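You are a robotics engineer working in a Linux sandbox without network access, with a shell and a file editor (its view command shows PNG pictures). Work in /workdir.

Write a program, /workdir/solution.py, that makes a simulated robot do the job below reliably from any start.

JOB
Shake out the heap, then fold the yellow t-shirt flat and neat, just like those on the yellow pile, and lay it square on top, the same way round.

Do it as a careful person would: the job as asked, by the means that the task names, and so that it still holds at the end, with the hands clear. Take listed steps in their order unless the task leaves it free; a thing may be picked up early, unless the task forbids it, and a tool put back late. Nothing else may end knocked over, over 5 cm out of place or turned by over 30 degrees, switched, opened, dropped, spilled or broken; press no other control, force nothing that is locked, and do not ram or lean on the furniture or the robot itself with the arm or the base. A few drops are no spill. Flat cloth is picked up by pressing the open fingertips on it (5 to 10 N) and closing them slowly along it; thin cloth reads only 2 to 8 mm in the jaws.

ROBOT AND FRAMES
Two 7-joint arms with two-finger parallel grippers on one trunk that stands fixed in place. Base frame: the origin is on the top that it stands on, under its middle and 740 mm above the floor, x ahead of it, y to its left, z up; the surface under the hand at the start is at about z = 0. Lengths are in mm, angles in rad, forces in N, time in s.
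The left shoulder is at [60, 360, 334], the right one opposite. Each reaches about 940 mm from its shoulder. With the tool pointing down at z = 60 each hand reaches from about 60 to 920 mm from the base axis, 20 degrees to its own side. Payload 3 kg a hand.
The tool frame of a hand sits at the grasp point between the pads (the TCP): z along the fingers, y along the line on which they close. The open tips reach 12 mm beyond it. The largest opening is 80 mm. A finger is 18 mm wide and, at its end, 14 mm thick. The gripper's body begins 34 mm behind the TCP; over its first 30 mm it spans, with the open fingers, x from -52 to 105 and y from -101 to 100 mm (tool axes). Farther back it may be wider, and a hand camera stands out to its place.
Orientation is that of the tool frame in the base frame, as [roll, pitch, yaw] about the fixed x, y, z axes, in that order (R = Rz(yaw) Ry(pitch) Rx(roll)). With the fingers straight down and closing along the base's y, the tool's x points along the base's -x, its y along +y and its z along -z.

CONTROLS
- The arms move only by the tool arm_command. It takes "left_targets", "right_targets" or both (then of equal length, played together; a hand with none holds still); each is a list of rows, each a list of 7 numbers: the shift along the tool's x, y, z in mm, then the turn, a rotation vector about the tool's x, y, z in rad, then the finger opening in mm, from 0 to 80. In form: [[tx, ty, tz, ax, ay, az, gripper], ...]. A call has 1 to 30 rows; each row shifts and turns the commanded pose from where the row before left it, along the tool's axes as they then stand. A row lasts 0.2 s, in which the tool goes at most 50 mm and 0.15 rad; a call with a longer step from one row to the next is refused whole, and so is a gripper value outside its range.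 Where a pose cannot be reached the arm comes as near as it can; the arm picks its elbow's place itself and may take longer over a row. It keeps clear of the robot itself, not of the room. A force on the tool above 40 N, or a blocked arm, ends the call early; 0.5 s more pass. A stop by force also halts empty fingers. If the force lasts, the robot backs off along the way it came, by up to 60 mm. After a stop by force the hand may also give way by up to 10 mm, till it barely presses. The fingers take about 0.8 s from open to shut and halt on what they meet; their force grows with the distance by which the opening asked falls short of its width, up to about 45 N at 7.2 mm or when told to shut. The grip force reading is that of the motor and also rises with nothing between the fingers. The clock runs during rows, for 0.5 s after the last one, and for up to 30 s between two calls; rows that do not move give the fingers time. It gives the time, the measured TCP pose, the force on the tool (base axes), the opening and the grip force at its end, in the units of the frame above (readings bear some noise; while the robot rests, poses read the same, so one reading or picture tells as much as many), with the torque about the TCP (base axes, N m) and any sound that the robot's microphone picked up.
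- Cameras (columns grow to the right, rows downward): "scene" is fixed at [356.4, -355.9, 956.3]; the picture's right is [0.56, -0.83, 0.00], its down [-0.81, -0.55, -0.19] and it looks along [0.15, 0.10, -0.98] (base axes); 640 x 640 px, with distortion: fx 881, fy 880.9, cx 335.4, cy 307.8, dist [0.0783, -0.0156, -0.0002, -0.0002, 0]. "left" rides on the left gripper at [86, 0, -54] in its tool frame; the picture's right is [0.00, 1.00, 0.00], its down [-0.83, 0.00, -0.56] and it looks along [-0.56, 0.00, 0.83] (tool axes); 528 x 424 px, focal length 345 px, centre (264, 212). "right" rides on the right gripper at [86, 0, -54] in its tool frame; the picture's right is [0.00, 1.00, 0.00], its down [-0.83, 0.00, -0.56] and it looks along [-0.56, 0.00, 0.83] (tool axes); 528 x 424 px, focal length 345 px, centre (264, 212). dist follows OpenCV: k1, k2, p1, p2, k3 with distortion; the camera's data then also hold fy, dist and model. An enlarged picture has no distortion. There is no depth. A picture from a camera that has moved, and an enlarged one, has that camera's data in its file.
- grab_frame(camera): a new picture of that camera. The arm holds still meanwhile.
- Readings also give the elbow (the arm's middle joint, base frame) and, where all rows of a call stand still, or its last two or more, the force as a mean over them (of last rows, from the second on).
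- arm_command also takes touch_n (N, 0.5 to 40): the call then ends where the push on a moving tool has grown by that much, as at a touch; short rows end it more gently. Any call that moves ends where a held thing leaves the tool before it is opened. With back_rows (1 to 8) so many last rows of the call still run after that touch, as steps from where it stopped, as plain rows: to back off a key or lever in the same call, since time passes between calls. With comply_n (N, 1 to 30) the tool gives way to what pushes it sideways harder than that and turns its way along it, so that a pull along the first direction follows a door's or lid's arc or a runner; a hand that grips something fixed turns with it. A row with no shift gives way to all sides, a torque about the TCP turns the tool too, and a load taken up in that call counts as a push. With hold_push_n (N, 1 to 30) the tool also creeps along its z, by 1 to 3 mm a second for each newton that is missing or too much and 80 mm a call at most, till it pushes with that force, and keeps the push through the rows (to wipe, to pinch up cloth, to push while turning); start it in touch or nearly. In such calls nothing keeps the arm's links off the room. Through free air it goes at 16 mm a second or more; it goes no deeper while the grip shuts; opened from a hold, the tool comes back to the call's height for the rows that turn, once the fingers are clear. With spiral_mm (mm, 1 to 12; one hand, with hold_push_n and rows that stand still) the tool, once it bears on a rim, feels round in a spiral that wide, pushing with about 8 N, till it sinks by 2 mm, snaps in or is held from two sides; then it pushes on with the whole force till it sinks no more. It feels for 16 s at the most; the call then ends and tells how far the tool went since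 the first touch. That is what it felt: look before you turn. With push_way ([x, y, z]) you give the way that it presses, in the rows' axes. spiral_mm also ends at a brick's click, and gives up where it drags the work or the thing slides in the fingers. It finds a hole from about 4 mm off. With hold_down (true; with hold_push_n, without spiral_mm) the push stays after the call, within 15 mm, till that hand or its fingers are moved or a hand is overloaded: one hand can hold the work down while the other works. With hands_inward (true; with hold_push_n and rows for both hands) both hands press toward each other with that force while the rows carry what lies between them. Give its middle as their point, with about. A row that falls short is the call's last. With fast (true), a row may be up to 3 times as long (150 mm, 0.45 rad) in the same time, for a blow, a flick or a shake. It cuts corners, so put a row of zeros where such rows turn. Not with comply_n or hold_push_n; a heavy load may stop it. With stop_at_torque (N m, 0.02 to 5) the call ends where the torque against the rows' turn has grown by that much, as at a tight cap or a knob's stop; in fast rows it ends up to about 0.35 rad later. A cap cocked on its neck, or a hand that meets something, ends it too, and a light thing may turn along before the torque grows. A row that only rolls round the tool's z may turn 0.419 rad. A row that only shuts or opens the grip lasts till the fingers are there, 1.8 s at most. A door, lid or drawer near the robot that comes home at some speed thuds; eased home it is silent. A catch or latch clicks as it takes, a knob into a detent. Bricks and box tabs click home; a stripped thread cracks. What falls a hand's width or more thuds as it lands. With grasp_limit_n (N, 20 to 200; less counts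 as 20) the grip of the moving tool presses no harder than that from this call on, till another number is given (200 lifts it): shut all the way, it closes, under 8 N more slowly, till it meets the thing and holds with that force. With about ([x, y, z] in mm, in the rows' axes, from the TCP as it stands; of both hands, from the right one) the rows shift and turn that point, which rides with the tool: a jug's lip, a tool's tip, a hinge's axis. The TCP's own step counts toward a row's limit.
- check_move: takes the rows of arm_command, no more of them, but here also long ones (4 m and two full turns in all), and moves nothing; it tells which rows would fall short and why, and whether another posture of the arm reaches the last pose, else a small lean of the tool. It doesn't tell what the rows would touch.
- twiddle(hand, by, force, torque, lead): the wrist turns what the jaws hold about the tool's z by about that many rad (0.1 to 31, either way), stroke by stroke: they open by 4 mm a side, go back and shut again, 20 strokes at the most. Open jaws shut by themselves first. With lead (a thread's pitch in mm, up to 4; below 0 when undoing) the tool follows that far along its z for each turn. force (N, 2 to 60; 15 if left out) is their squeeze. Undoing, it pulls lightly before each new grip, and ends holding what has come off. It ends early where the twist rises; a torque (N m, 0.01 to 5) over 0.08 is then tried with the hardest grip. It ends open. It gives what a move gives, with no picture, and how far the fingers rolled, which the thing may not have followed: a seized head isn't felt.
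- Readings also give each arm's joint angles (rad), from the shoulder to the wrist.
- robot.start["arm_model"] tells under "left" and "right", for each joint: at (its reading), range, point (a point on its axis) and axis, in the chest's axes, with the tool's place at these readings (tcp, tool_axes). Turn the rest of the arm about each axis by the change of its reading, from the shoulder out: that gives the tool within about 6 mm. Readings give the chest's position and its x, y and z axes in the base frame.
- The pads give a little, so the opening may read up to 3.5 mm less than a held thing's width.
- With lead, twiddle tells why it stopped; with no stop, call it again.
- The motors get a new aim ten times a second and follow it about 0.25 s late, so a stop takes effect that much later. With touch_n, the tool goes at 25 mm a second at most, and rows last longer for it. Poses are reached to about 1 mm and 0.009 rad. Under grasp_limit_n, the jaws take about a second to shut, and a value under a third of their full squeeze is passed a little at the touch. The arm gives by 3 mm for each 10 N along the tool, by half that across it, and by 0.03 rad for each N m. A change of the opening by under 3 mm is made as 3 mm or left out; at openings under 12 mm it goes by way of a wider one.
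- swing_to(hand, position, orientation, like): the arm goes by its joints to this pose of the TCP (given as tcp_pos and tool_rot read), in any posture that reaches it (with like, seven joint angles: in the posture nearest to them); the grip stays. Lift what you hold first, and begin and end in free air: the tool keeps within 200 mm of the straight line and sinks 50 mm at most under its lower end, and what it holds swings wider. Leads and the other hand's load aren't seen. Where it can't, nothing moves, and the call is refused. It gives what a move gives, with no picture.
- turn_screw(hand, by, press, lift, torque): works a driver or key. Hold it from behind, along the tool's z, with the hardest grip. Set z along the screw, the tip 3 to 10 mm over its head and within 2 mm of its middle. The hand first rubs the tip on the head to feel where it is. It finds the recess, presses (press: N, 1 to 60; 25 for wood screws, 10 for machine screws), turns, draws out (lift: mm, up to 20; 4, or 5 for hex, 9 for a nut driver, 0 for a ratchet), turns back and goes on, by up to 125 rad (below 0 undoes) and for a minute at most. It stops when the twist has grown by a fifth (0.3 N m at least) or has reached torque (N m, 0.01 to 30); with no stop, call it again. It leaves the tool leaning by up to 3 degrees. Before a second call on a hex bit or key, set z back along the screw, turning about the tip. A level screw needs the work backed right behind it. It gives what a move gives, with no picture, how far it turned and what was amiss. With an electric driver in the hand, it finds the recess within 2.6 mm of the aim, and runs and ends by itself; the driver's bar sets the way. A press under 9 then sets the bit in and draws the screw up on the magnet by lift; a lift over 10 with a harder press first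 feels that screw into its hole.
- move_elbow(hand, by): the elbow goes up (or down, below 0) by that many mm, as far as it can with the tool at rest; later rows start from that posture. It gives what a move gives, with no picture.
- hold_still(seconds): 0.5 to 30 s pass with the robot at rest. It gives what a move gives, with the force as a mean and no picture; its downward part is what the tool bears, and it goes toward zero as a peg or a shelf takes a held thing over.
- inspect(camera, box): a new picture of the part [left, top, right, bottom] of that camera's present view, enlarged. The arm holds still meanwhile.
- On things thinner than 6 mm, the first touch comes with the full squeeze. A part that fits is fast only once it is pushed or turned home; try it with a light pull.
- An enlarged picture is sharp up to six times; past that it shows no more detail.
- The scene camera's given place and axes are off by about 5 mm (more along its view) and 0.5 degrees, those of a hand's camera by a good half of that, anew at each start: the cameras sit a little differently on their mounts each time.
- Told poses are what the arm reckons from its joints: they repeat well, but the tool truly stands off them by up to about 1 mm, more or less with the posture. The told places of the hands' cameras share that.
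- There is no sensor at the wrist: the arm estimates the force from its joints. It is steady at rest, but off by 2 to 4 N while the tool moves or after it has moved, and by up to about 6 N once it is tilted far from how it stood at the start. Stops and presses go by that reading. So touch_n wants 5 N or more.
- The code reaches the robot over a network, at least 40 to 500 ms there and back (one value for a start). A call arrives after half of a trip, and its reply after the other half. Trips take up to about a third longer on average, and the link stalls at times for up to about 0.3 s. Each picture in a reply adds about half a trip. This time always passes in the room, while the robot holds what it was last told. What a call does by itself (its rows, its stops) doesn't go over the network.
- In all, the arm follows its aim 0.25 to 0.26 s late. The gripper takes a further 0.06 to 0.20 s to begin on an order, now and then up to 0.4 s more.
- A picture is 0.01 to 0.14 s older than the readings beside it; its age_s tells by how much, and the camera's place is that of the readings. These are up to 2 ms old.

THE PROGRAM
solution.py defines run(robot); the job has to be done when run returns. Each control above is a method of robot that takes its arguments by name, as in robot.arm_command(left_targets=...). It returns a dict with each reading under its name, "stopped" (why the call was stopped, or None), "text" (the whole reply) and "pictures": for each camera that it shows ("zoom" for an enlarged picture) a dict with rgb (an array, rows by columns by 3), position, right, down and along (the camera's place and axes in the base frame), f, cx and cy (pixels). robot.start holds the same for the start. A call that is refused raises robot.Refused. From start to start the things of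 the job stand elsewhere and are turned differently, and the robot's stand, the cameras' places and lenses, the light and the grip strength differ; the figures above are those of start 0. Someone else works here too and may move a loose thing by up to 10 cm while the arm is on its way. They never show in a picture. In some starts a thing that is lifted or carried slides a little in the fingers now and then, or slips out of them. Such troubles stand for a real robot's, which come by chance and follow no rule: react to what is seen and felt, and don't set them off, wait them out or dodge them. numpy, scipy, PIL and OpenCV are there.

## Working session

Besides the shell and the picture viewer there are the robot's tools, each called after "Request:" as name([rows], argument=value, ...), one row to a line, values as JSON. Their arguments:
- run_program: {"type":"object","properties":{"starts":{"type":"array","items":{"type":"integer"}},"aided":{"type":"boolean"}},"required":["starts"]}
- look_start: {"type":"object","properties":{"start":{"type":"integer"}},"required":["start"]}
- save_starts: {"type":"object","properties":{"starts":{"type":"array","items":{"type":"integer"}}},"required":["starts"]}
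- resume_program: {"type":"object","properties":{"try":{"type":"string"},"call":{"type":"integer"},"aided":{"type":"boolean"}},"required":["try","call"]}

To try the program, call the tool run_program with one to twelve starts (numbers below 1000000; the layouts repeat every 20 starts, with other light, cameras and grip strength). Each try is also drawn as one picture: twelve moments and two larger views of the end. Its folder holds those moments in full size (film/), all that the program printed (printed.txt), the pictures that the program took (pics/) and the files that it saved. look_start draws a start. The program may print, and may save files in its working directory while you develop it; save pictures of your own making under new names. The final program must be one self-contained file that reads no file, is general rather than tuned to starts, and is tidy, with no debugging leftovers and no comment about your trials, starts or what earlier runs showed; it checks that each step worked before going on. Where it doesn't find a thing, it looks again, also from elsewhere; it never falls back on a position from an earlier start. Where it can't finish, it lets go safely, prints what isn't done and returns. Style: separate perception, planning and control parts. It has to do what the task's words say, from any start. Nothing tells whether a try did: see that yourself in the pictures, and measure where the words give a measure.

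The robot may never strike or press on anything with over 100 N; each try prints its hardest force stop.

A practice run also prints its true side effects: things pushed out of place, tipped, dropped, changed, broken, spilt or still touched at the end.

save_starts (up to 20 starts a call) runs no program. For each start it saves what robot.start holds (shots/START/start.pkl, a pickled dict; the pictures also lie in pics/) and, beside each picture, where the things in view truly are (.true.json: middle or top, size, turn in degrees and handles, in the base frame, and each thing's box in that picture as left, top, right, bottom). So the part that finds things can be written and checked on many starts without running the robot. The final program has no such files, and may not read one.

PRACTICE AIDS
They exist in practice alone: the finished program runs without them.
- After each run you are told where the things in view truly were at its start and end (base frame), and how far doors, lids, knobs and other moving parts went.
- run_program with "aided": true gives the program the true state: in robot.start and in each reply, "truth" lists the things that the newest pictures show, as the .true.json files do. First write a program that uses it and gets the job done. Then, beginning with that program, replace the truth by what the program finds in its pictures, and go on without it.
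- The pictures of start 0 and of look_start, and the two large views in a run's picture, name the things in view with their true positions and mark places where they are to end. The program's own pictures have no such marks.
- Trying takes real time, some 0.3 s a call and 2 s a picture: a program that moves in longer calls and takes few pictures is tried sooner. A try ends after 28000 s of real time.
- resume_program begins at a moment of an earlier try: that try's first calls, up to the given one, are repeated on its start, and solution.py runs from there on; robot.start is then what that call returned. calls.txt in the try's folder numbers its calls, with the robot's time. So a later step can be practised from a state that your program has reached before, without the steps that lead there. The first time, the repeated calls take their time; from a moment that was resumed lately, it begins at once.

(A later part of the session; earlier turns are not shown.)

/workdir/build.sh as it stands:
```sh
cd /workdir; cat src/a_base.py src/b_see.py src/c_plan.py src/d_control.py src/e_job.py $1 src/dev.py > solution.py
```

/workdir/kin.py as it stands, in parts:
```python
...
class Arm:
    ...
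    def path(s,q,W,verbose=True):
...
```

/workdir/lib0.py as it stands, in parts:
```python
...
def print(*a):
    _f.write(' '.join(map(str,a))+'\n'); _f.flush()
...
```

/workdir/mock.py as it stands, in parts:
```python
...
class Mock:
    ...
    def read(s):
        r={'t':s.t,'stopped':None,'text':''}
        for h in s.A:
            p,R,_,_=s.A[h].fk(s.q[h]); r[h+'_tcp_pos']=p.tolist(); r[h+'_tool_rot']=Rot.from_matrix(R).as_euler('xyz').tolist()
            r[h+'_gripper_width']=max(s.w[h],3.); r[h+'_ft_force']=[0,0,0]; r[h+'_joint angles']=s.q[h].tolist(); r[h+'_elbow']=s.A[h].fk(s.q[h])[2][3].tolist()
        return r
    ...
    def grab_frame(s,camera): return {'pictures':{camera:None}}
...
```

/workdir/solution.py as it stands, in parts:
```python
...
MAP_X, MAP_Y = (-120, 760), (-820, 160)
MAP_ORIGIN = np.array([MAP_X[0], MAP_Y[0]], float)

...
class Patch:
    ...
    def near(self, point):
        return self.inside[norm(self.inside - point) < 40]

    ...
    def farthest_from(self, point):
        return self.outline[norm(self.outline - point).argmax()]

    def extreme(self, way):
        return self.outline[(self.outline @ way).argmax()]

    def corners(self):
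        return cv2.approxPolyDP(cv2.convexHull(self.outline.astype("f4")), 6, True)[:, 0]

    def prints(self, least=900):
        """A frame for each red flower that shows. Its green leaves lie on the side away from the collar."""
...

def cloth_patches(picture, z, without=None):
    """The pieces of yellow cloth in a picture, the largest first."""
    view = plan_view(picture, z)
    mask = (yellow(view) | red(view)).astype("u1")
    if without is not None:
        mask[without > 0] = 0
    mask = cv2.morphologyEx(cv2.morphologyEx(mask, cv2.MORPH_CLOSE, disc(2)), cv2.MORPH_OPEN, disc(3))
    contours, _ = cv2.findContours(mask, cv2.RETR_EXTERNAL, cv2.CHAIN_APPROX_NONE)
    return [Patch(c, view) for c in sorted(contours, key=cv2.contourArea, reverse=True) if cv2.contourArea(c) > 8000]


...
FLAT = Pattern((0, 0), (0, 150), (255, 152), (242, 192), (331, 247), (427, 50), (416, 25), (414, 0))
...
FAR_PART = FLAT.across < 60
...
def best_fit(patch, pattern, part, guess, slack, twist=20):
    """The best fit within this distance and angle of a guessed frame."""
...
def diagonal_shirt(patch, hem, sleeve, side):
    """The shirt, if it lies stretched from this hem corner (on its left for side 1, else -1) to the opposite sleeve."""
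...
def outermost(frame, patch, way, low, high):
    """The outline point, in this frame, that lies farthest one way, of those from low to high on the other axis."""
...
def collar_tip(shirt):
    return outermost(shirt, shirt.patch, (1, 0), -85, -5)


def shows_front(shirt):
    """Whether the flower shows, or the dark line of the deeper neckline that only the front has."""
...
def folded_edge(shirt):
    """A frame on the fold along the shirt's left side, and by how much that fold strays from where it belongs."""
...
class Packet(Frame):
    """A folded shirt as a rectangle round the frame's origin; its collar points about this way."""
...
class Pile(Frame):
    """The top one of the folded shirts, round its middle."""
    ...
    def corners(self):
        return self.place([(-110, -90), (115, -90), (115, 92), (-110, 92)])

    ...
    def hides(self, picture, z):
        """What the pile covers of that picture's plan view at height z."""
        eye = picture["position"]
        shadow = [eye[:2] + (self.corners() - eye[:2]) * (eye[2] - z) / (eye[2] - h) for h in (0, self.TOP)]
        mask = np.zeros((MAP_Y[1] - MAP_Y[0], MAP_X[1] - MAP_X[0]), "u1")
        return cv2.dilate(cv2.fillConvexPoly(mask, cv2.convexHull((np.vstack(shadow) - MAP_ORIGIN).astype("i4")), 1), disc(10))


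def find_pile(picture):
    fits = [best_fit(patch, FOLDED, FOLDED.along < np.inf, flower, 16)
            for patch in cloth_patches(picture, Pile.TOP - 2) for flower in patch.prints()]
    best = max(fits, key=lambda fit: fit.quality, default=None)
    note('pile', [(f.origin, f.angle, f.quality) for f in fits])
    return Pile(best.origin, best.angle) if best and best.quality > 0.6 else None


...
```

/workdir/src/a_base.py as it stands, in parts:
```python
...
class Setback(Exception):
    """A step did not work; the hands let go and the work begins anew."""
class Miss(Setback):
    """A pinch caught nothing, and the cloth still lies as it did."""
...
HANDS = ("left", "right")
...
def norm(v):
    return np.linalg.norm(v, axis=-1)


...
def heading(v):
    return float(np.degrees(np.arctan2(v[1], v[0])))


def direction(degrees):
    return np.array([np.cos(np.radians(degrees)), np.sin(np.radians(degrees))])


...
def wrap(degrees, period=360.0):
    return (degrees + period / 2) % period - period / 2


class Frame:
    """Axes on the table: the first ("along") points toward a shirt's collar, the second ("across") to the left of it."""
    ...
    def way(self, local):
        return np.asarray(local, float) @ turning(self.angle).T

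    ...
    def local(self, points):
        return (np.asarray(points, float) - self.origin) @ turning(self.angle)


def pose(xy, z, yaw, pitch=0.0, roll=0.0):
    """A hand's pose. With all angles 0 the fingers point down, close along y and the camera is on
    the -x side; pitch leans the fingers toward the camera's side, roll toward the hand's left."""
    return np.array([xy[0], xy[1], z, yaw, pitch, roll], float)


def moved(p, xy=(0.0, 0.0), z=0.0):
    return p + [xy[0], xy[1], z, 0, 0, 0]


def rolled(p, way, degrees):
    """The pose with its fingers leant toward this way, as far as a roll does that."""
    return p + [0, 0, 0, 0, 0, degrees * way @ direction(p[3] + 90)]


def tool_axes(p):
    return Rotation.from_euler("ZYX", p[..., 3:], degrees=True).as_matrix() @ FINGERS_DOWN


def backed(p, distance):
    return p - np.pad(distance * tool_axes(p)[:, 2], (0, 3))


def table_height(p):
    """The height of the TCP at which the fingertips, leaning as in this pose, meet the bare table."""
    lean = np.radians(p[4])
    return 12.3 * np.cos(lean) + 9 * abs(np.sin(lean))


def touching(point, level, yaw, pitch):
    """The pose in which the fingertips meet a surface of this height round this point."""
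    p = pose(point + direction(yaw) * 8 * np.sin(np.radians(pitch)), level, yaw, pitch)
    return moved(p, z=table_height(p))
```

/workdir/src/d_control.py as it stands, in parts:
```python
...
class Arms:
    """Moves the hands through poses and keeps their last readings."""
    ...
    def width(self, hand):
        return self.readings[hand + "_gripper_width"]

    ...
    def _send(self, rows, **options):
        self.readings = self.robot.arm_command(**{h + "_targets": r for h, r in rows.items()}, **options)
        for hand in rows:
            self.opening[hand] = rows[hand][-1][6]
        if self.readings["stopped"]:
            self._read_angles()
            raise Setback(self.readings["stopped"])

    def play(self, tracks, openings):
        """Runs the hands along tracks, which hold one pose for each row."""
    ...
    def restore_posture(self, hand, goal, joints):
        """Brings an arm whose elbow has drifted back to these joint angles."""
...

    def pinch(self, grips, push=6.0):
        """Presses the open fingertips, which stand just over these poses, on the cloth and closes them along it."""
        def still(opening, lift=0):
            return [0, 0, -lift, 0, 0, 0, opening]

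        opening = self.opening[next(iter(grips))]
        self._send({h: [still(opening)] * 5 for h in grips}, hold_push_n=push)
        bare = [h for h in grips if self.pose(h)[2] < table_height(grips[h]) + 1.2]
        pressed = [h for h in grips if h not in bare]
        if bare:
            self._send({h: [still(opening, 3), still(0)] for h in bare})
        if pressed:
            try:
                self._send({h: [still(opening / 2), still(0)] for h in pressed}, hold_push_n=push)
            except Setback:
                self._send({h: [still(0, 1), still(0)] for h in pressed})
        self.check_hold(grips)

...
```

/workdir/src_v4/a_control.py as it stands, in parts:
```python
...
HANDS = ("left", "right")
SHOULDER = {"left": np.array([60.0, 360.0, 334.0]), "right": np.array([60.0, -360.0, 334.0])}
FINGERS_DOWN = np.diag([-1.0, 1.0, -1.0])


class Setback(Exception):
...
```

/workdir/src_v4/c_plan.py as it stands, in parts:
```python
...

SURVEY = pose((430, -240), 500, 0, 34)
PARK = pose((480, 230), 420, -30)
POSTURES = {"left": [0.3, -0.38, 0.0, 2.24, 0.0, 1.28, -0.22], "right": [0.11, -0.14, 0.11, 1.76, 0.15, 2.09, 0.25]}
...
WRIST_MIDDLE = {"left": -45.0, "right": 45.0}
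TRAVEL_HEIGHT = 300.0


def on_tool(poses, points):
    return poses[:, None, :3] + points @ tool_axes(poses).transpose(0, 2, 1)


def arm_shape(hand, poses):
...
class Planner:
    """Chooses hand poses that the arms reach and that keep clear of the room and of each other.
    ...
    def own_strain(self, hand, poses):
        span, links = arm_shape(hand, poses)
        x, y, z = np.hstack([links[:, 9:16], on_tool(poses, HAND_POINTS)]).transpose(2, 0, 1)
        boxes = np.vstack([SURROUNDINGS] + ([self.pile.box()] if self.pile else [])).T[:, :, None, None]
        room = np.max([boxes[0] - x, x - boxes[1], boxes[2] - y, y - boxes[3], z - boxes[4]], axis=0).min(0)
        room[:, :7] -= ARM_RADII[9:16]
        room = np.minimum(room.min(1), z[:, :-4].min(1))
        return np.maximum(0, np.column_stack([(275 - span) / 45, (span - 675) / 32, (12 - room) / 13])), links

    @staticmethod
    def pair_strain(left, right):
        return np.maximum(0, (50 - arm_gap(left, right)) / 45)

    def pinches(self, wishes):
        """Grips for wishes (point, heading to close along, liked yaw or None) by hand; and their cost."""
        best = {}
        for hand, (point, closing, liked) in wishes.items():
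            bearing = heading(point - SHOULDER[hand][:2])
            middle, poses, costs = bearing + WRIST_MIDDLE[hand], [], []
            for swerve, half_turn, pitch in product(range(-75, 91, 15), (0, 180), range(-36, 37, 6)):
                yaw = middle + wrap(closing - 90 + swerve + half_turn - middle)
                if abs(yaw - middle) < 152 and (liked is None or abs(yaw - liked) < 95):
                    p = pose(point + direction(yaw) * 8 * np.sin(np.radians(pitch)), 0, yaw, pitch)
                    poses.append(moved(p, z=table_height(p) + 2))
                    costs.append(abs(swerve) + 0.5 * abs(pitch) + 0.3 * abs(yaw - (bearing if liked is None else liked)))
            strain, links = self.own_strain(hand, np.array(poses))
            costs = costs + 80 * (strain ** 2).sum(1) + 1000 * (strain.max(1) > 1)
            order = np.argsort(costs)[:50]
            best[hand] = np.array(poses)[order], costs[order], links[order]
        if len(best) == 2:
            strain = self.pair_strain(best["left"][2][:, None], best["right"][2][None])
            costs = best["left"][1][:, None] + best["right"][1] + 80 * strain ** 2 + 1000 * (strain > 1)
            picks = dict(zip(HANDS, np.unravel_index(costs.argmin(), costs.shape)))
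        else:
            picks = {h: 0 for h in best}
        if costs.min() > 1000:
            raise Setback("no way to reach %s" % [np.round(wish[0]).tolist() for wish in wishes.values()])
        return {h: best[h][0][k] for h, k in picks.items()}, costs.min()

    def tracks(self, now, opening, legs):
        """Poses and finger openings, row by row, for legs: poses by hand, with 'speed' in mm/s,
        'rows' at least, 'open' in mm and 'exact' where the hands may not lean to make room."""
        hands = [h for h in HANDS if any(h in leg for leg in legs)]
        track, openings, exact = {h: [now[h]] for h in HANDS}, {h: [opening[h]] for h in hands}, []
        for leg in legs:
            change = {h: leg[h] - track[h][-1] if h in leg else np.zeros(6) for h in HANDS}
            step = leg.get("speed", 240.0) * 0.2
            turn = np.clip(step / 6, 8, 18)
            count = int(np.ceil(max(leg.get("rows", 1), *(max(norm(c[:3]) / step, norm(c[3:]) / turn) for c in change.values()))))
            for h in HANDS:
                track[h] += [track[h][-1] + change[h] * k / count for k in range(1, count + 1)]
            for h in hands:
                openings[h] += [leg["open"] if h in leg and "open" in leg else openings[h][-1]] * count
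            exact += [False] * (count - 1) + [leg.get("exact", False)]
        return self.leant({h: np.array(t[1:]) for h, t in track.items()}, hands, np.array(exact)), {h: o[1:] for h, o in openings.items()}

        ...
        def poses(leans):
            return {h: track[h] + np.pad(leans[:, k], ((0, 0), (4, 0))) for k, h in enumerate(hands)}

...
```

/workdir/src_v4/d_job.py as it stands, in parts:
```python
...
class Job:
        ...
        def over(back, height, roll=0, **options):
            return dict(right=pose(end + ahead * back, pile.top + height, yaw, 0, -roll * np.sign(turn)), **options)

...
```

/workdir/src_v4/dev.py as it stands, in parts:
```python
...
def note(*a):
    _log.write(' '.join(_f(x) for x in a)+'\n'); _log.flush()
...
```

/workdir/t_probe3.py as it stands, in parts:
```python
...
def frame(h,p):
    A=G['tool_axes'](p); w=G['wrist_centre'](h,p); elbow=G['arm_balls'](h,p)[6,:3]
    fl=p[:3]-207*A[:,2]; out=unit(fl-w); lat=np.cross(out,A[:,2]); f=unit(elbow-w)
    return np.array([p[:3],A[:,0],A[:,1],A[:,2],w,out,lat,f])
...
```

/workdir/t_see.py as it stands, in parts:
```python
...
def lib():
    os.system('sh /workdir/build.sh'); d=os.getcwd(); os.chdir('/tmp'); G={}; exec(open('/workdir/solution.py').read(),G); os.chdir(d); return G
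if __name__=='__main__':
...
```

```bash
cd /workdir && python3 - <<'E'
import re
p='/workdir/src/a_base.py'; s=open(p).read()
i=s.index('def rolled('); j=s.index('def tool_axes(')
s=s[:i]+'''def tipped(p, way, degrees):
    """The pose with its fingers swung toward this way, about a level axis."""
    swing = Rotation.from_rotvec(np.radians(degrees) * np.array([way[1], -way[0], 0]))
    yaw, pitch, roll = (swing * Rotation.from_euler("ZYX", p[3:], degrees=True)).as_euler("ZYX", degrees=True)
    return pose(p, p[2], p[3] + wrap(yaw - p[3]), pitch, roll)


'''+s[j:]
open(p,'w').write(s)

p='/workdir/src/c_plan.py'; s=open('/workdir/src_v4/c_plan.py').read()
s=s.replace('''SURVEY = pose((430, -240), 500, 0, 34)
''','''SHOULDER = {"left": np.array([60.0, 360.0, 334.0]), "right": np.array([60.0, -360.0, 334.0])}
SURVEY = pose((430, -240), 500, 0, 34)
PILE_VIEWS = (pose((250, -550), 380, 0, 34), pose((300, -620), 520, 0, 26))
''')
s=s.replace('''TRAVEL_HEIGHT = 300.0
''','''TRAVEL_HEIGHT = 300.0

LAY = Frame((450, -378), 125)  # where the open shirt is laid, from the middle of its hem
TURNED = Frame((385, -300), 75)  # where the packet is laid face up
SIDE = 93.0  # from the middle of the shirt to a side fold
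LENGTH = 226.0  # from the collar's tips to the cross fold
''')
s=s.replace('''                    p = pose(point + direction(yaw) * 8 * np.sin(np.radians(pitch)), 0, yaw, pitch)
                    poses.append(moved(p, z=table_height(p) + 2))
''','''                    poses.append(touching(point, 2, yaw, pitch))
''')
s=s.replace("""'rows' at least, 'open' in mm and 'exact' where the hands may not lean to make room.\"\"\"""",
"""'rows' at least, 'open' in mm, and 'exact' or 'steady' where the hands may not lean to make room
        at the leg's end or on the way there.\"\"\"""")
s=s.replace('''            exact += [False] * (count - 1) + [leg.get("exact", False)]''','''            exact += ["steady" in leg] * (count - 1) + ["steady" in leg or "exact" in leg]''')
i=s.index('    @staticmethod\n    def route(')
s=s[:i]+'''    def carry(self, source, levels, target, length, turn_over):
        """A grip on a packet's cross fold, and legs that hang the packet from it and lay it into another frame.
        The hand keeps one lean from first to last, the least that the arm needs: a change would set the packet askew."""
        yaws = source.angle - 90, target.angle - 90 + 180 * turn_over
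        plans = []
        for pitch in range(0, 43, 3):
            grip = touching(source.place((14 - length / 2, 0)), levels[0] + 8, yaws[0], pitch)
            lift = [moved(grip, source.way((0.7 * back * length, 0)), rise * length) for back, rise in LAYING[-2::-1]]
            lay = [tipped(touching(target.place((HOLD - length / 2 + back * (length - HOLD), 0)), levels[1] + 14 + rise * (length - HOLD), yaws[1], pitch),
                          target.way((1, 0)), 25 * (1 - rise)) for back, rise in LAYING]
            hanging = [pose(p, TRAVEL_HEIGHT, *p[3:]) for p in (lift[-1], lay[0])]
            legs = ([dict(right=p) for p in lift + hanging[:1]] + route("right", *hanging, speed=200) + [dict(right=lay[0]), dict(right=lay[0], rows=6)]
                    + [dict(right=p, speed=110) for p in lay[1:]])
            strain = self.own_strain("right", np.array([grip] + [leg["right"] for leg in legs]))[0].max()
            plans.append((max(strain, 0.8), pitch, grip, [dict(leg, steady=True) for leg in legs]))
        strain, pitch, grip, legs = min(plans, key=lambda plan: plan[:2])
        note('carry plan', strain, pitch, grip, legs[-1]['right'])
        if strain > 1.25:
            raise Setback("no way to carry the packet")
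        return {"right": grip}, legs


# How far back from its end, and how high, a hand goes that lays a hanging packet down, in lengths of what hangs.
LAYING = ((1.16, 1.0), (1.03, 0.85), (0.72, 0.64), (0.42, 0.42), (0.17, 0.2), (0.0, 0.0))
HOLD = 26.0  # from a packet's cross fold to the fingers that have gathered it


def raised(poses, z, **options):
    return dict({h: moved(p, z=z) for h, p in poses.items()}, **options)


def shaking(leg, stroke):
    high = {h: leg[h] for h in HANDS if h in leg}
    low = raised(high, -stroke)
    return [dict(low, speed=745), low, dict(high, speed=745), high] * 2


def route(hand, start, goal, speed=600, **options):
    """Legs that take a hand round its shoulder to a pose, turning early."""
    centre = SHOULDER[hand][:2]
    polar = np.array([[heading(p[:2] - centre), norm(p[:2] - centre)] for p in (start, goal)])
    legs = []
    for share in (1 / 3, 2 / 3, 1):
        bearing, radius = polar[0] + share * (polar[1] - polar[0])
        p = start + min(1, 1.5 * share) * (goal - start)
        p[:2] = centre + radius * direction(bearing)
        legs.append({hand: p, "speed": speed, **options})
    return legs


def line_heading(pair):
    return 90 + wrap(heading((pair["left"] - pair["right"])[:2]) - 90)


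def hoisting(grips, top):
    """Legs that lift cloth with both hands, turn it about their middle into a pair of poses and shake it there."""
    legs = [raised(grips, 180, speed=350)]
    pairs = legs[0], top
    axes, spans = [line_heading(pair) for pair in pairs], [norm((pair["left"] - pair["right"])[:2]) for pair in pairs]
    count = 1 + int(abs(axes[1] - axes[0]) / 20)
    for share in np.arange(1, count + 1) / count:
        left, right = (pairs[0][h] + share * (top[h] - pairs[0][h]) for h in HANDS)
        middle, half = (left[:2] + right[:2]) / 2, direction(np.interp(share, (0, 1), axes)) * np.interp(share, (0, 1), spans) / 2
        left[:2], right[:2] = middle + half, middle - half
        legs.append(dict(left=left, right=right, speed=350))
    return legs + shaking(top, 120)


def tip_wish(cloth, tip, inset):
    inward = cloth.inward(tip)
    return tip + inset * inward, heading(inward) + 90, None


def trailing_path(grips):
    """Hangs the cloth from the right hand, shakes it, and trails it down in a line that ends at the far right."""
    top, line = dict(right=pose((340, -130), 640, 35, -10), speed=500), Frame((560, -430), 127)
    start = pose(line.place((500, 0)), 530, 35)
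    return [raised(grips, 220, speed=400), top, *shaking(top, 145), dict(right=start, speed=300), dict(right=start, rows=2),
            dict(right=pose(line.place((40, 0)), 40, 0), speed=300), dict(right=pose(line.origin, 25, 0))]


def spreading_path(grips):
    """Hangs the cloth between two tips, shakes it, and lays it down trailing away from the robot."""
    line, span = Frame((265, -228), 115), min(norm((grips["left"] - grips["right"])[:2]), 485)
    turn = line.angle - line_heading(grips)
    yaws = dict(left=np.clip(grips["left"][3] + turn, -110, -20), right=np.clip(grips["right"][3] + turn, -70, 110))

    def pair(out, z, **options):
        return dict({h: pose(line.place((side * span / 2, -out)), z, yaws[h]) for h, side in zip(HANDS, (1, -1))}, **options)

    return hoisting(grips, pair(150, 450)) + [pair(295, 320), pair(295, 320, rows=2), pair(100, 127), pair(0, 30)]


def turning_path(grips, hem_across):
    """Hangs the shirt from a shoulder (left hand) and a point of the hem this far from its middle, shakes it,
    and lays it down turned over. The side beyond the hands falls on top as a fold."""
    turn, span = LAY.angle - line_heading(grips), np.clip(norm((grips["left"] - grips["right"])[:2]) + 5, 345, 378)

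    def pair(z, back, tip=0.0, **options):
        left, right = SIDE - back, max(hem_across - back, -165)
        places = dict(left=(15 + np.sqrt(span ** 2 - (left - right) ** 2), left), right=(15, right))
        return dict({h: tipped(pose(LAY.place(places[h]), z, grips[h][3] + turn), LAY.way((0, -1)), tip * (h == "left")) for h in HANDS}, **options)

    return hoisting(grips, pair(530, 215)) + [pair(400, 395), pair(400, 395, rows=3), pair(322, 390), pair(290, 317), pair(245, 250), pair(185, 160, 5),
                                              pair(125, 88, 10), pair(65, 33, 18), pair(24, 0, 18, speed=150)]


def folding_path(grips, way, pulls, travels, rise):
    """Draws each grip back by its pull, then takes it in an arch this way by its travel, to land a little higher."""
    legs = []
    for angle in np.radians([6, 15, 30, 45, 60, 75, 90, 105, 120, 135, 150, 162, 172, 180, 180]):
        leg, share = {"speed": 260}, angle / np.pi
        for hand, grip in grips.items():
            radius = travels[hand] / 2
            p = moved(grip, way * (radius * (1 - np.cos(angle)) - pulls[hand]), 0.9 * (radius + 8) * np.sin(angle) + rise * share)
            p[4] *= max(0, 1 - 2 * share)
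            leg[hand] = tipped(p, -way, 18 * max(0, 2 * share - 1))
        legs.append(leg)
    return legs
'''
open(p,'w').write(s)

p='/workdir/src/d_control.py'; s=open(p).read()
i=s.index('    def pinch(')
s=s[:i]+'''    def pinch(self, grips, push):
        """Presses the open fingertips, which stand just over these poses, on the cloth and closes them along it.
        Fingers that meet the bare table on both sides of a narrow tip close just above it."""
        def still(opening, lift=0):
            return [0, 0, -lift, 0, 0, 0, opening]

        opening = self.opening[next(iter(grips))]
        with suppress(Setback):
            self._send({h: [still(opening)] * 5 for h in grips}, hold_push_n=push)
        bare = [h for h in grips if self.pose(h)[2] < table_height(grips[h]) + 1.2]
        pressed = [h for h in grips if h not in bare]
        if bare:
            self._send({h: [still(opening, 3), still(0)] for h in bare})
        if pressed:
            try:
                self._send({h: [still(opening / 2), still(0)] for h in pressed}, hold_push_n=push)
            except Setback:
                self._send({h: [still(0, 1), still(0)] for h in pressed})
        for hand in grips:
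            if self.width(hand) < 1.0:
                raise Miss("the %s hand caught no cloth" % hand)

    def picture(self, camera):
        return self.robot.grab_frame(camera=camera)["pictures"][camera]


class Handling:
    """Planned moves of the hands: to look, to take hold and to let go."""

    def __init__(self, arms, planner):
        self.arms, self.planner = arms, planner

    def move(self, *legs):
        self.arms.play(*self.planner.tracks(self.arms.poses(), self.arms.opening, legs))

    def _rising(self):
        low = {h: pose(p, TRAVEL_HEIGHT, p[3]) for h, p in self.arms.poses().items() if p[2] < TRAVEL_HEIGHT - 20}
        return ([dict(low, speed=550)] if low else []), dict(self.arms.poses(), **low)

    def view_from(self, place):
        legs, now = self._rising()
        for hand, goal in (("left", PARK), ("right", place)):
            if norm(now[hand] - goal) > 8:
                legs += route(hand, now[hand], goal, open=80)
        self.move(*legs, dict(right=place, exact=True))
        self.arms.restore_posture("left", PARK, POSTURES["left"])
        if place is SURVEY:
            self.arms.restore_posture("right", SURVEY, POSTURES["right"])
        return self.arms.picture("right")

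    def take(self, grips, opening, push=6.0):
        note('grips', grips)
        legs, now = self._rising()
        for hand in reversed([h for h in HANDS if h in grips]):
            legs += route(hand, now[hand], moved(grips[hand], z=TRAVEL_HEIGHT), open=opening)
        legs.append(raised(grips, 90, speed=550))
        self.move(*legs, *(dict({h: backed(p, gap) for h, p in grips.items()}, exact=True) for gap in (32, 6)))
        self.arms.pinch(grips, push)

    def let_go(self, hands, opening, way=None):
        """Opens the fingers and lifts them away; given a way, they brush the gathered cloth down toward it first."""
        here = self.arms.poses(hands)
        off = here if way is None else {h: moved(p, 24 * way, 14) for h, p in here.items()}
        self.move(dict(here, open=opening, exact=True), dict(off, speed=120, exact=True), raised(off, 35, exact=True), raised(off, 80))

    def clear(self):
        """Lets go of whatever is held, low over the table, and raises the hands."""
        high = {h: pose(p, 120, p[3]) for h, p in self.arms.poses().items() if p[2] > 120 and 1 < self.arms.width(h) < 15}
        with suppress(Setback):
            if high:
                self.move(high)
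        with suppress(Setback):
            self.arms.play({h: np.array([p] * 2) for h, p in self.arms.poses().items()}, {h: [40.0] * 2 for h in HANDS})
        for lift in (60, 370):
            with suppress(Setback):
                self.move(dict({h: moved(p, z=np.clip(370 - p[2], 0, lift)) for h, p in self.arms.poses().items()}, speed=400))
'''
open(p,'w').write(s)
E
cat > src/e_job.py <<'E'


# ---------------------------------------------------------------- the job

TIME_LIMIT = 2400.0


class Job:
    """Each step looks at the shirt, does one thing to it and names the step that comes next."""

    def __init__(self, robot):
        self.arms, self.planner = Arms(robot), Planner()
        self.hands = Handling(self.arms, self.planner)
        self.misses = self.lays = self.stackings = 0
        self.on_print = None

    def run(self):
        step = self.begin
        for _ in range(150):
            if step is None or self.arms.readings["t"] > TIME_LIMIT:
                break
            try:
                note('STEP', step.__name__)
                step, self.misses = step(), 0
            except Setback as setback:
                note('SETBACK', str(setback)[:150])
                self.misses += 1
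                self.hands.clear()
                if not isinstance(setback, Miss) or self.misses > 3:
                    step, self.misses = self.begin, 0
        if step is not None:
            self.hands.clear()
            print("Not done: the shirt does not lie folded and square on the pile.")

    def deeper(self):
        """How much farther in from the cloth's edge to pinch, after pinches that caught nothing."""
        return 5.0 * self.misses

    def look_at_pile(self):
        for place in PILE_VIEWS:
            pile = find_pile(self.hands.view_from(place))
            if pile:
                self.planner.pile = pile
                return
        if not self.planner.pile:
            raise Setback("the pile is not in view")

    def survey(self, name):
        picture = self.hands.view_from(SURVEY)
        patches = cloth_patches(picture, 4.0, self.planner.pile.hides(picture, 4.0))
        if not patches:
            raise Setback("the shirt is not in view")
        note('look', name, patches[0].area)
        return patches[0]

    def handle(self, wishes, opening, path, *details):
        grips, _ = self.planner.pinches(wishes)
        self.hands.take(grips, opening)
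        self.hands.move(*path(grips, *details))

    def hang_by(self, cloth, tip):
        self.handle({"right": tip_wish(cloth, tip, 25 + self.deeper())}, 40, trailing_path)
        self.hands.let_go(["right"], 40)
        return self.stretch_out

    def turn_by(self, shoulder, hem, hem_across):
        axis = line_heading(dict(left=shoulder, right=hem))
        self.handle(dict(left=(shoulder, axis + 90, axis - 180), right=(hem, axis + 90, axis - 180 * (axis > 100))), 40, turning_path, hem_across)
        self.hands.let_go(HANDS, 30)
        self.lays += 1
        return self.fold_sides

    def carry(self, source, levels, target, length, turn_over=False):
        grips, legs = self.planner.carry(source, levels, target, length - 2 * self.deeper(), turn_over)
        self.hands.take(grips, 60, 8.0)
        self.hands.move(*legs)
        self.hands.let_go(["right"], 26, target.way((-1, 0)))

    def begin(self):
        self.hands.clear()
        self.look_at_pile()
        self.lays = self.stackings = 0
        return self.shake_out

    def shake_out(self):
        cloth = self.survey('heap')

        def effort(tip):
            try:
                return len(cloth.near(tip)) / 25 + self.planner.pinches({"right": tip_wish(cloth, tip, 25)})[1] / 2
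            except Setback:
                return np.inf

        return self.hang_by(cloth, min(cloth.corners(), key=effort))

    def stretch_out(self):
        """What hung lowest is a corner of the shirt. Once both ends of the trail are corners, it is spread between them."""
        cloth = self.survey('cone')
        held = cloth.extreme(direction(-55))
        lowest = cloth.farthest_from(held)
        note('length', norm(lowest - held))
        if norm(lowest - held) < 455:
            return self.hang_by(cloth, lowest)
        self.handle({"left": tip_wish(cloth, lowest, 24 + self.deeper()), "right": tip_wish(cloth, held, 20 + self.deeper())}, 40, spreading_path)
        self.hands.let_go(HANDS, 40)
        return self.open_out

    def open_out(self):
        """With a hem corner at the right end, the shirt can be taken by that and the shoulder above it."""
        cloth = self.survey('diag')
        left, right = cloth.extreme(direction(115)), cloth.extreme(direction(-65))
        shirt = diagonal_shirt(cloth, right, left, -1)
        if not shirt:
            return self.hang_by(cloth, left if diagonal_shirt(cloth, left, right, 1) else cloth.extreme(direction(-5)))
        return self.turn_by(self.shoulder(shirt), right + (22 + self.deeper()) * cloth.inward(right), 135)

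    def shoulder(self, shirt):
        across = np.clip(collar_tip(shirt)[1], -62, -42) - 40
        return shirt.place(outermost(shirt, shirt.patch, (1, 0), across - 3, across + 3) - (16 + self.deeper(), 0))

    def fold_sides(self):
        """Turns the shirt over until it lies smooth and face down with its near side folded; then folds the far side."""
        cloth = self.survey('line')
        shirt = best_fit(cloth, FLAT, FAR_PART, LAY, 70)
        note('fit', LAY.local(shirt.origin), shirt.angle, shirt.quality)
        if shirt.quality < 0.35 or self.lays > 7:
            raise Setback("the shirt does not lie flat")
        edge, flaw = folded_edge(shirt)
        if shows_front(shirt) or shirt.quality < 0.68 - 0.03 * self.lays or flaw > 9 + 1.5 * self.lays:
            across = max(outermost(shirt, cloth, (0, -1), 10, 60)[1], -158) + 58
            hem = outermost(shirt, cloth, (-1, 0), across - 3, across + 3) + (15 + self.deeper(), 0)
            return self.turn_by(self.shoulder(shirt), shirt.place(hem), SIDE)
        opening, inset = 28.0, 8 + self.deeper()
        points = dict(left=cloth.extreme(shirt.way((0.35, -1))) + shirt.way((-13, 9 + inset)),
                      right=cloth.extreme(shirt.way((-1, -1))) + shirt.way((16, inset)))
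        radii = {h: -edge.local(p)[1] - 2 * SIDE for h, p in points.items()}
        pulls = dict(left=np.clip(145 - inset - radii["left"], 0, 35), right=0.0)
        travels = {h: 2 * (radii[h] + pulls[h]) - opening - 6 for h in HANDS}
        note('far fold', radii, pulls, travels)
        self.handle({h: (p, edge.angle + 90, edge.angle - 180) for h, p in points.items()}, opening, folding_path, edge.way((0, 1)), pulls, travels, 12)
        self.hands.let_go(HANDS, 24, edge.way((0, 1)))
        return self.fold_in_half

    def fold_in_half(self):
        cloth = self.survey('strip')
        strip = Packet(cloth, LAY.angle)
        if abs(strip.width - 2 * SIDE) > 22 or strip.length < 395 or strip.sticks_out > 25:
            raise Setback("the sides are not folded straight")
        opening, inset = 34.0, 11 + self.deeper()
        points = {h: cloth.extreme(strip.way((-1, side))) + strip.way((inset, -16 * side)) for h, side in zip(HANDS, (-1, 1))}
        travels = {h: 2 * (strip.length / 2 - LENGTH - strip.local(p)[0]) - opening - 12 for h, p in points.items()}
        note('half fold', travels)
        self.handle({h: (points[h], strip.angle, strip.angle - turn) for h, turn in zip(HANDS, (270, 90))}, opening, folding_path,
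                    strip.way((1, 0)), dict.fromkeys(HANDS, 0.0), travels, 18)
        self.hands.let_go(HANDS, 22, strip.way((1, 0)))
        return self.turn_face_up

    def turn_face_up(self):
        packet = Packet(self.survey('packet'), LAY.angle)
        if abs(packet.length - LENGTH) > 40 or abs(packet.width - 2 * SIDE) > 30:
            raise Setback("the shirt is not folded in half")
        self.carry(packet, (0, 0), TURNED, packet.length, turn_over=True)
        return self.stack

    def stack(self):
        self.look_at_pile()
        cloth = self.survey('turned')
        packet, flowers = Packet(cloth, TURNED.angle), cloth.prints()
        if not flowers or abs(packet.length - LENGTH) > 40 or abs(packet.width - 2 * SIDE) > 30:
            raise Setback("the packet is not neat")
        self.on_print = Frame(flowers[0].local(packet.origin), packet.angle - flowers[0].angle), packet.length
        note('flower', packet.local(flowers[0].origin), flowers[0].angle - packet.angle)
        self.carry(packet, (0, Pile.TOP), self.aim(), packet.length)
        return self.inspect

    def aim(self):
        return Frame(self.planner.pile.place((7, 0)), self.planner.pile.angle)

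    def inspect(self):
        picture = self.hands.view_from(PILE_VIEWS[0])
        note('look stacked')
        flowers = [flower for patch in cloth_patches(picture, Pile.TOP + 18) for flower in patch.prints()]
        if not flowers:
            raise Setback("the packet is not on the pile")
        flower, (relative, length) = min(flowers, key=lambda f: norm(f.origin - self.aim().origin)), self.on_print
        packet = Frame(flower.place(relative.origin), flower.angle + relative.angle)
        offset, twist = self.aim().local(packet.origin), wrap(packet.angle - self.aim().angle)
        note('stacked', offset, twist)
        self.stackings += 1
        if np.abs(offset).max() + 1.5 * abs(twist) > 16 and self.stackings < 2:
            self.carry(packet, (Pile.TOP, Pile.TOP), self.aim(), length)
            return self.inspect
        return None


def run(robot):
    Job(robot).run()
E
cat >> src/dev.py <<'E'
TIME_LIMIT = 520.0
E
cat > t_mock.py <<'E'
import numpy as np,cv2,mock,os,sys,time
os.system('sh build.sh'); os.chdir('/tmp')
G={}; exec(open('/workdir/solution.py').read(),G)
def patch(poly,fl=None):
    m=np.zeros((980,880),'u1'); cv2.fillPoly(m,[(np.array(poly)-G['MAP_ORIGIN']).astype('i4')],1)
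    c=cv2.findContours(m,cv2.RETR_EXTERNAL,cv2.CHAIN_APPROX_NONE)[0][0]; P=G['Patch'](c,np.zeros((980,880,3),'u1')); P.prints=lambda least=0:[fl] if fl else []; return P
F=G['Frame']; L=G['LAY']; C=G['FLAT'].corners; T=G['TURNED']
side=L.place(np.minimum(C,[999,93])); strip=L.place(np.clip(C,[-9,-93],[999,93])); pack=L.place(np.clip(C,[201,-93],[999,93]))
D=F((0,0),66); D.origin=np.array([367,-448])-D.place((0,-150))
diag=D.place([(0,-150),(255,-152),(242,-192),(331,-247),(427,-50),(414,0),(427,50),(331,247)])
R=np.array([(-113,-93),(113,-93),(113,93),(-113,93)])
for pc,hd in (((250,-575),7),((102,-553),11),((103,-566),-4),((190,-576),-10))[:int(sys.argv[1])]:
  P=G['Pile'](pc,hd); P.hides=lambda *a:None; G['find_pile']=lambda p:P; off=F(P.place((25,10)),hd+3)
  seq=[patch(x) for x in ([(214,-361),(305,-461),(426,-356),(342,-251)],[(572,-446),(380,-100),(270,-20),(200,-100)],diag,side)]+[patch(side,T)]*0+[patch(strip),patch(pack),patch(T.place(R),T),patch(off.place(R),off),patch(P.place(R),P)]
  seq.insert(3,patch(side,T))
  it=iter(seq); G['cloth_patches']=lambda *a,**k:[next(it)]
  G['note']=lambda *a:print(' '.join(G['_f'](x) for x in a)) if len(sys.argv)>2 or a[0] in('STEP','SETBACK','carry plan') else None
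  t=time.time(); M=mock.Mock(verbose=len(sys.argv)>2); G['_run'](M); print('time',M.t,time.time()-t)
E
python3 t_mock.py 1 v 2>&1 | cut -c1-210
```

```text
STEP begin
     t=0.9 2 {'l': ([646, -44, 270], 'err 0', 'mar 1.16 j2', 'own 356', 'q3 0.0'), 'r': ([381, -573, 272], 'err 0', 'mar 0.37 j4', 'own 213', 'q3 0.0')} gap (403, 0, 5, 5) jump 0.00
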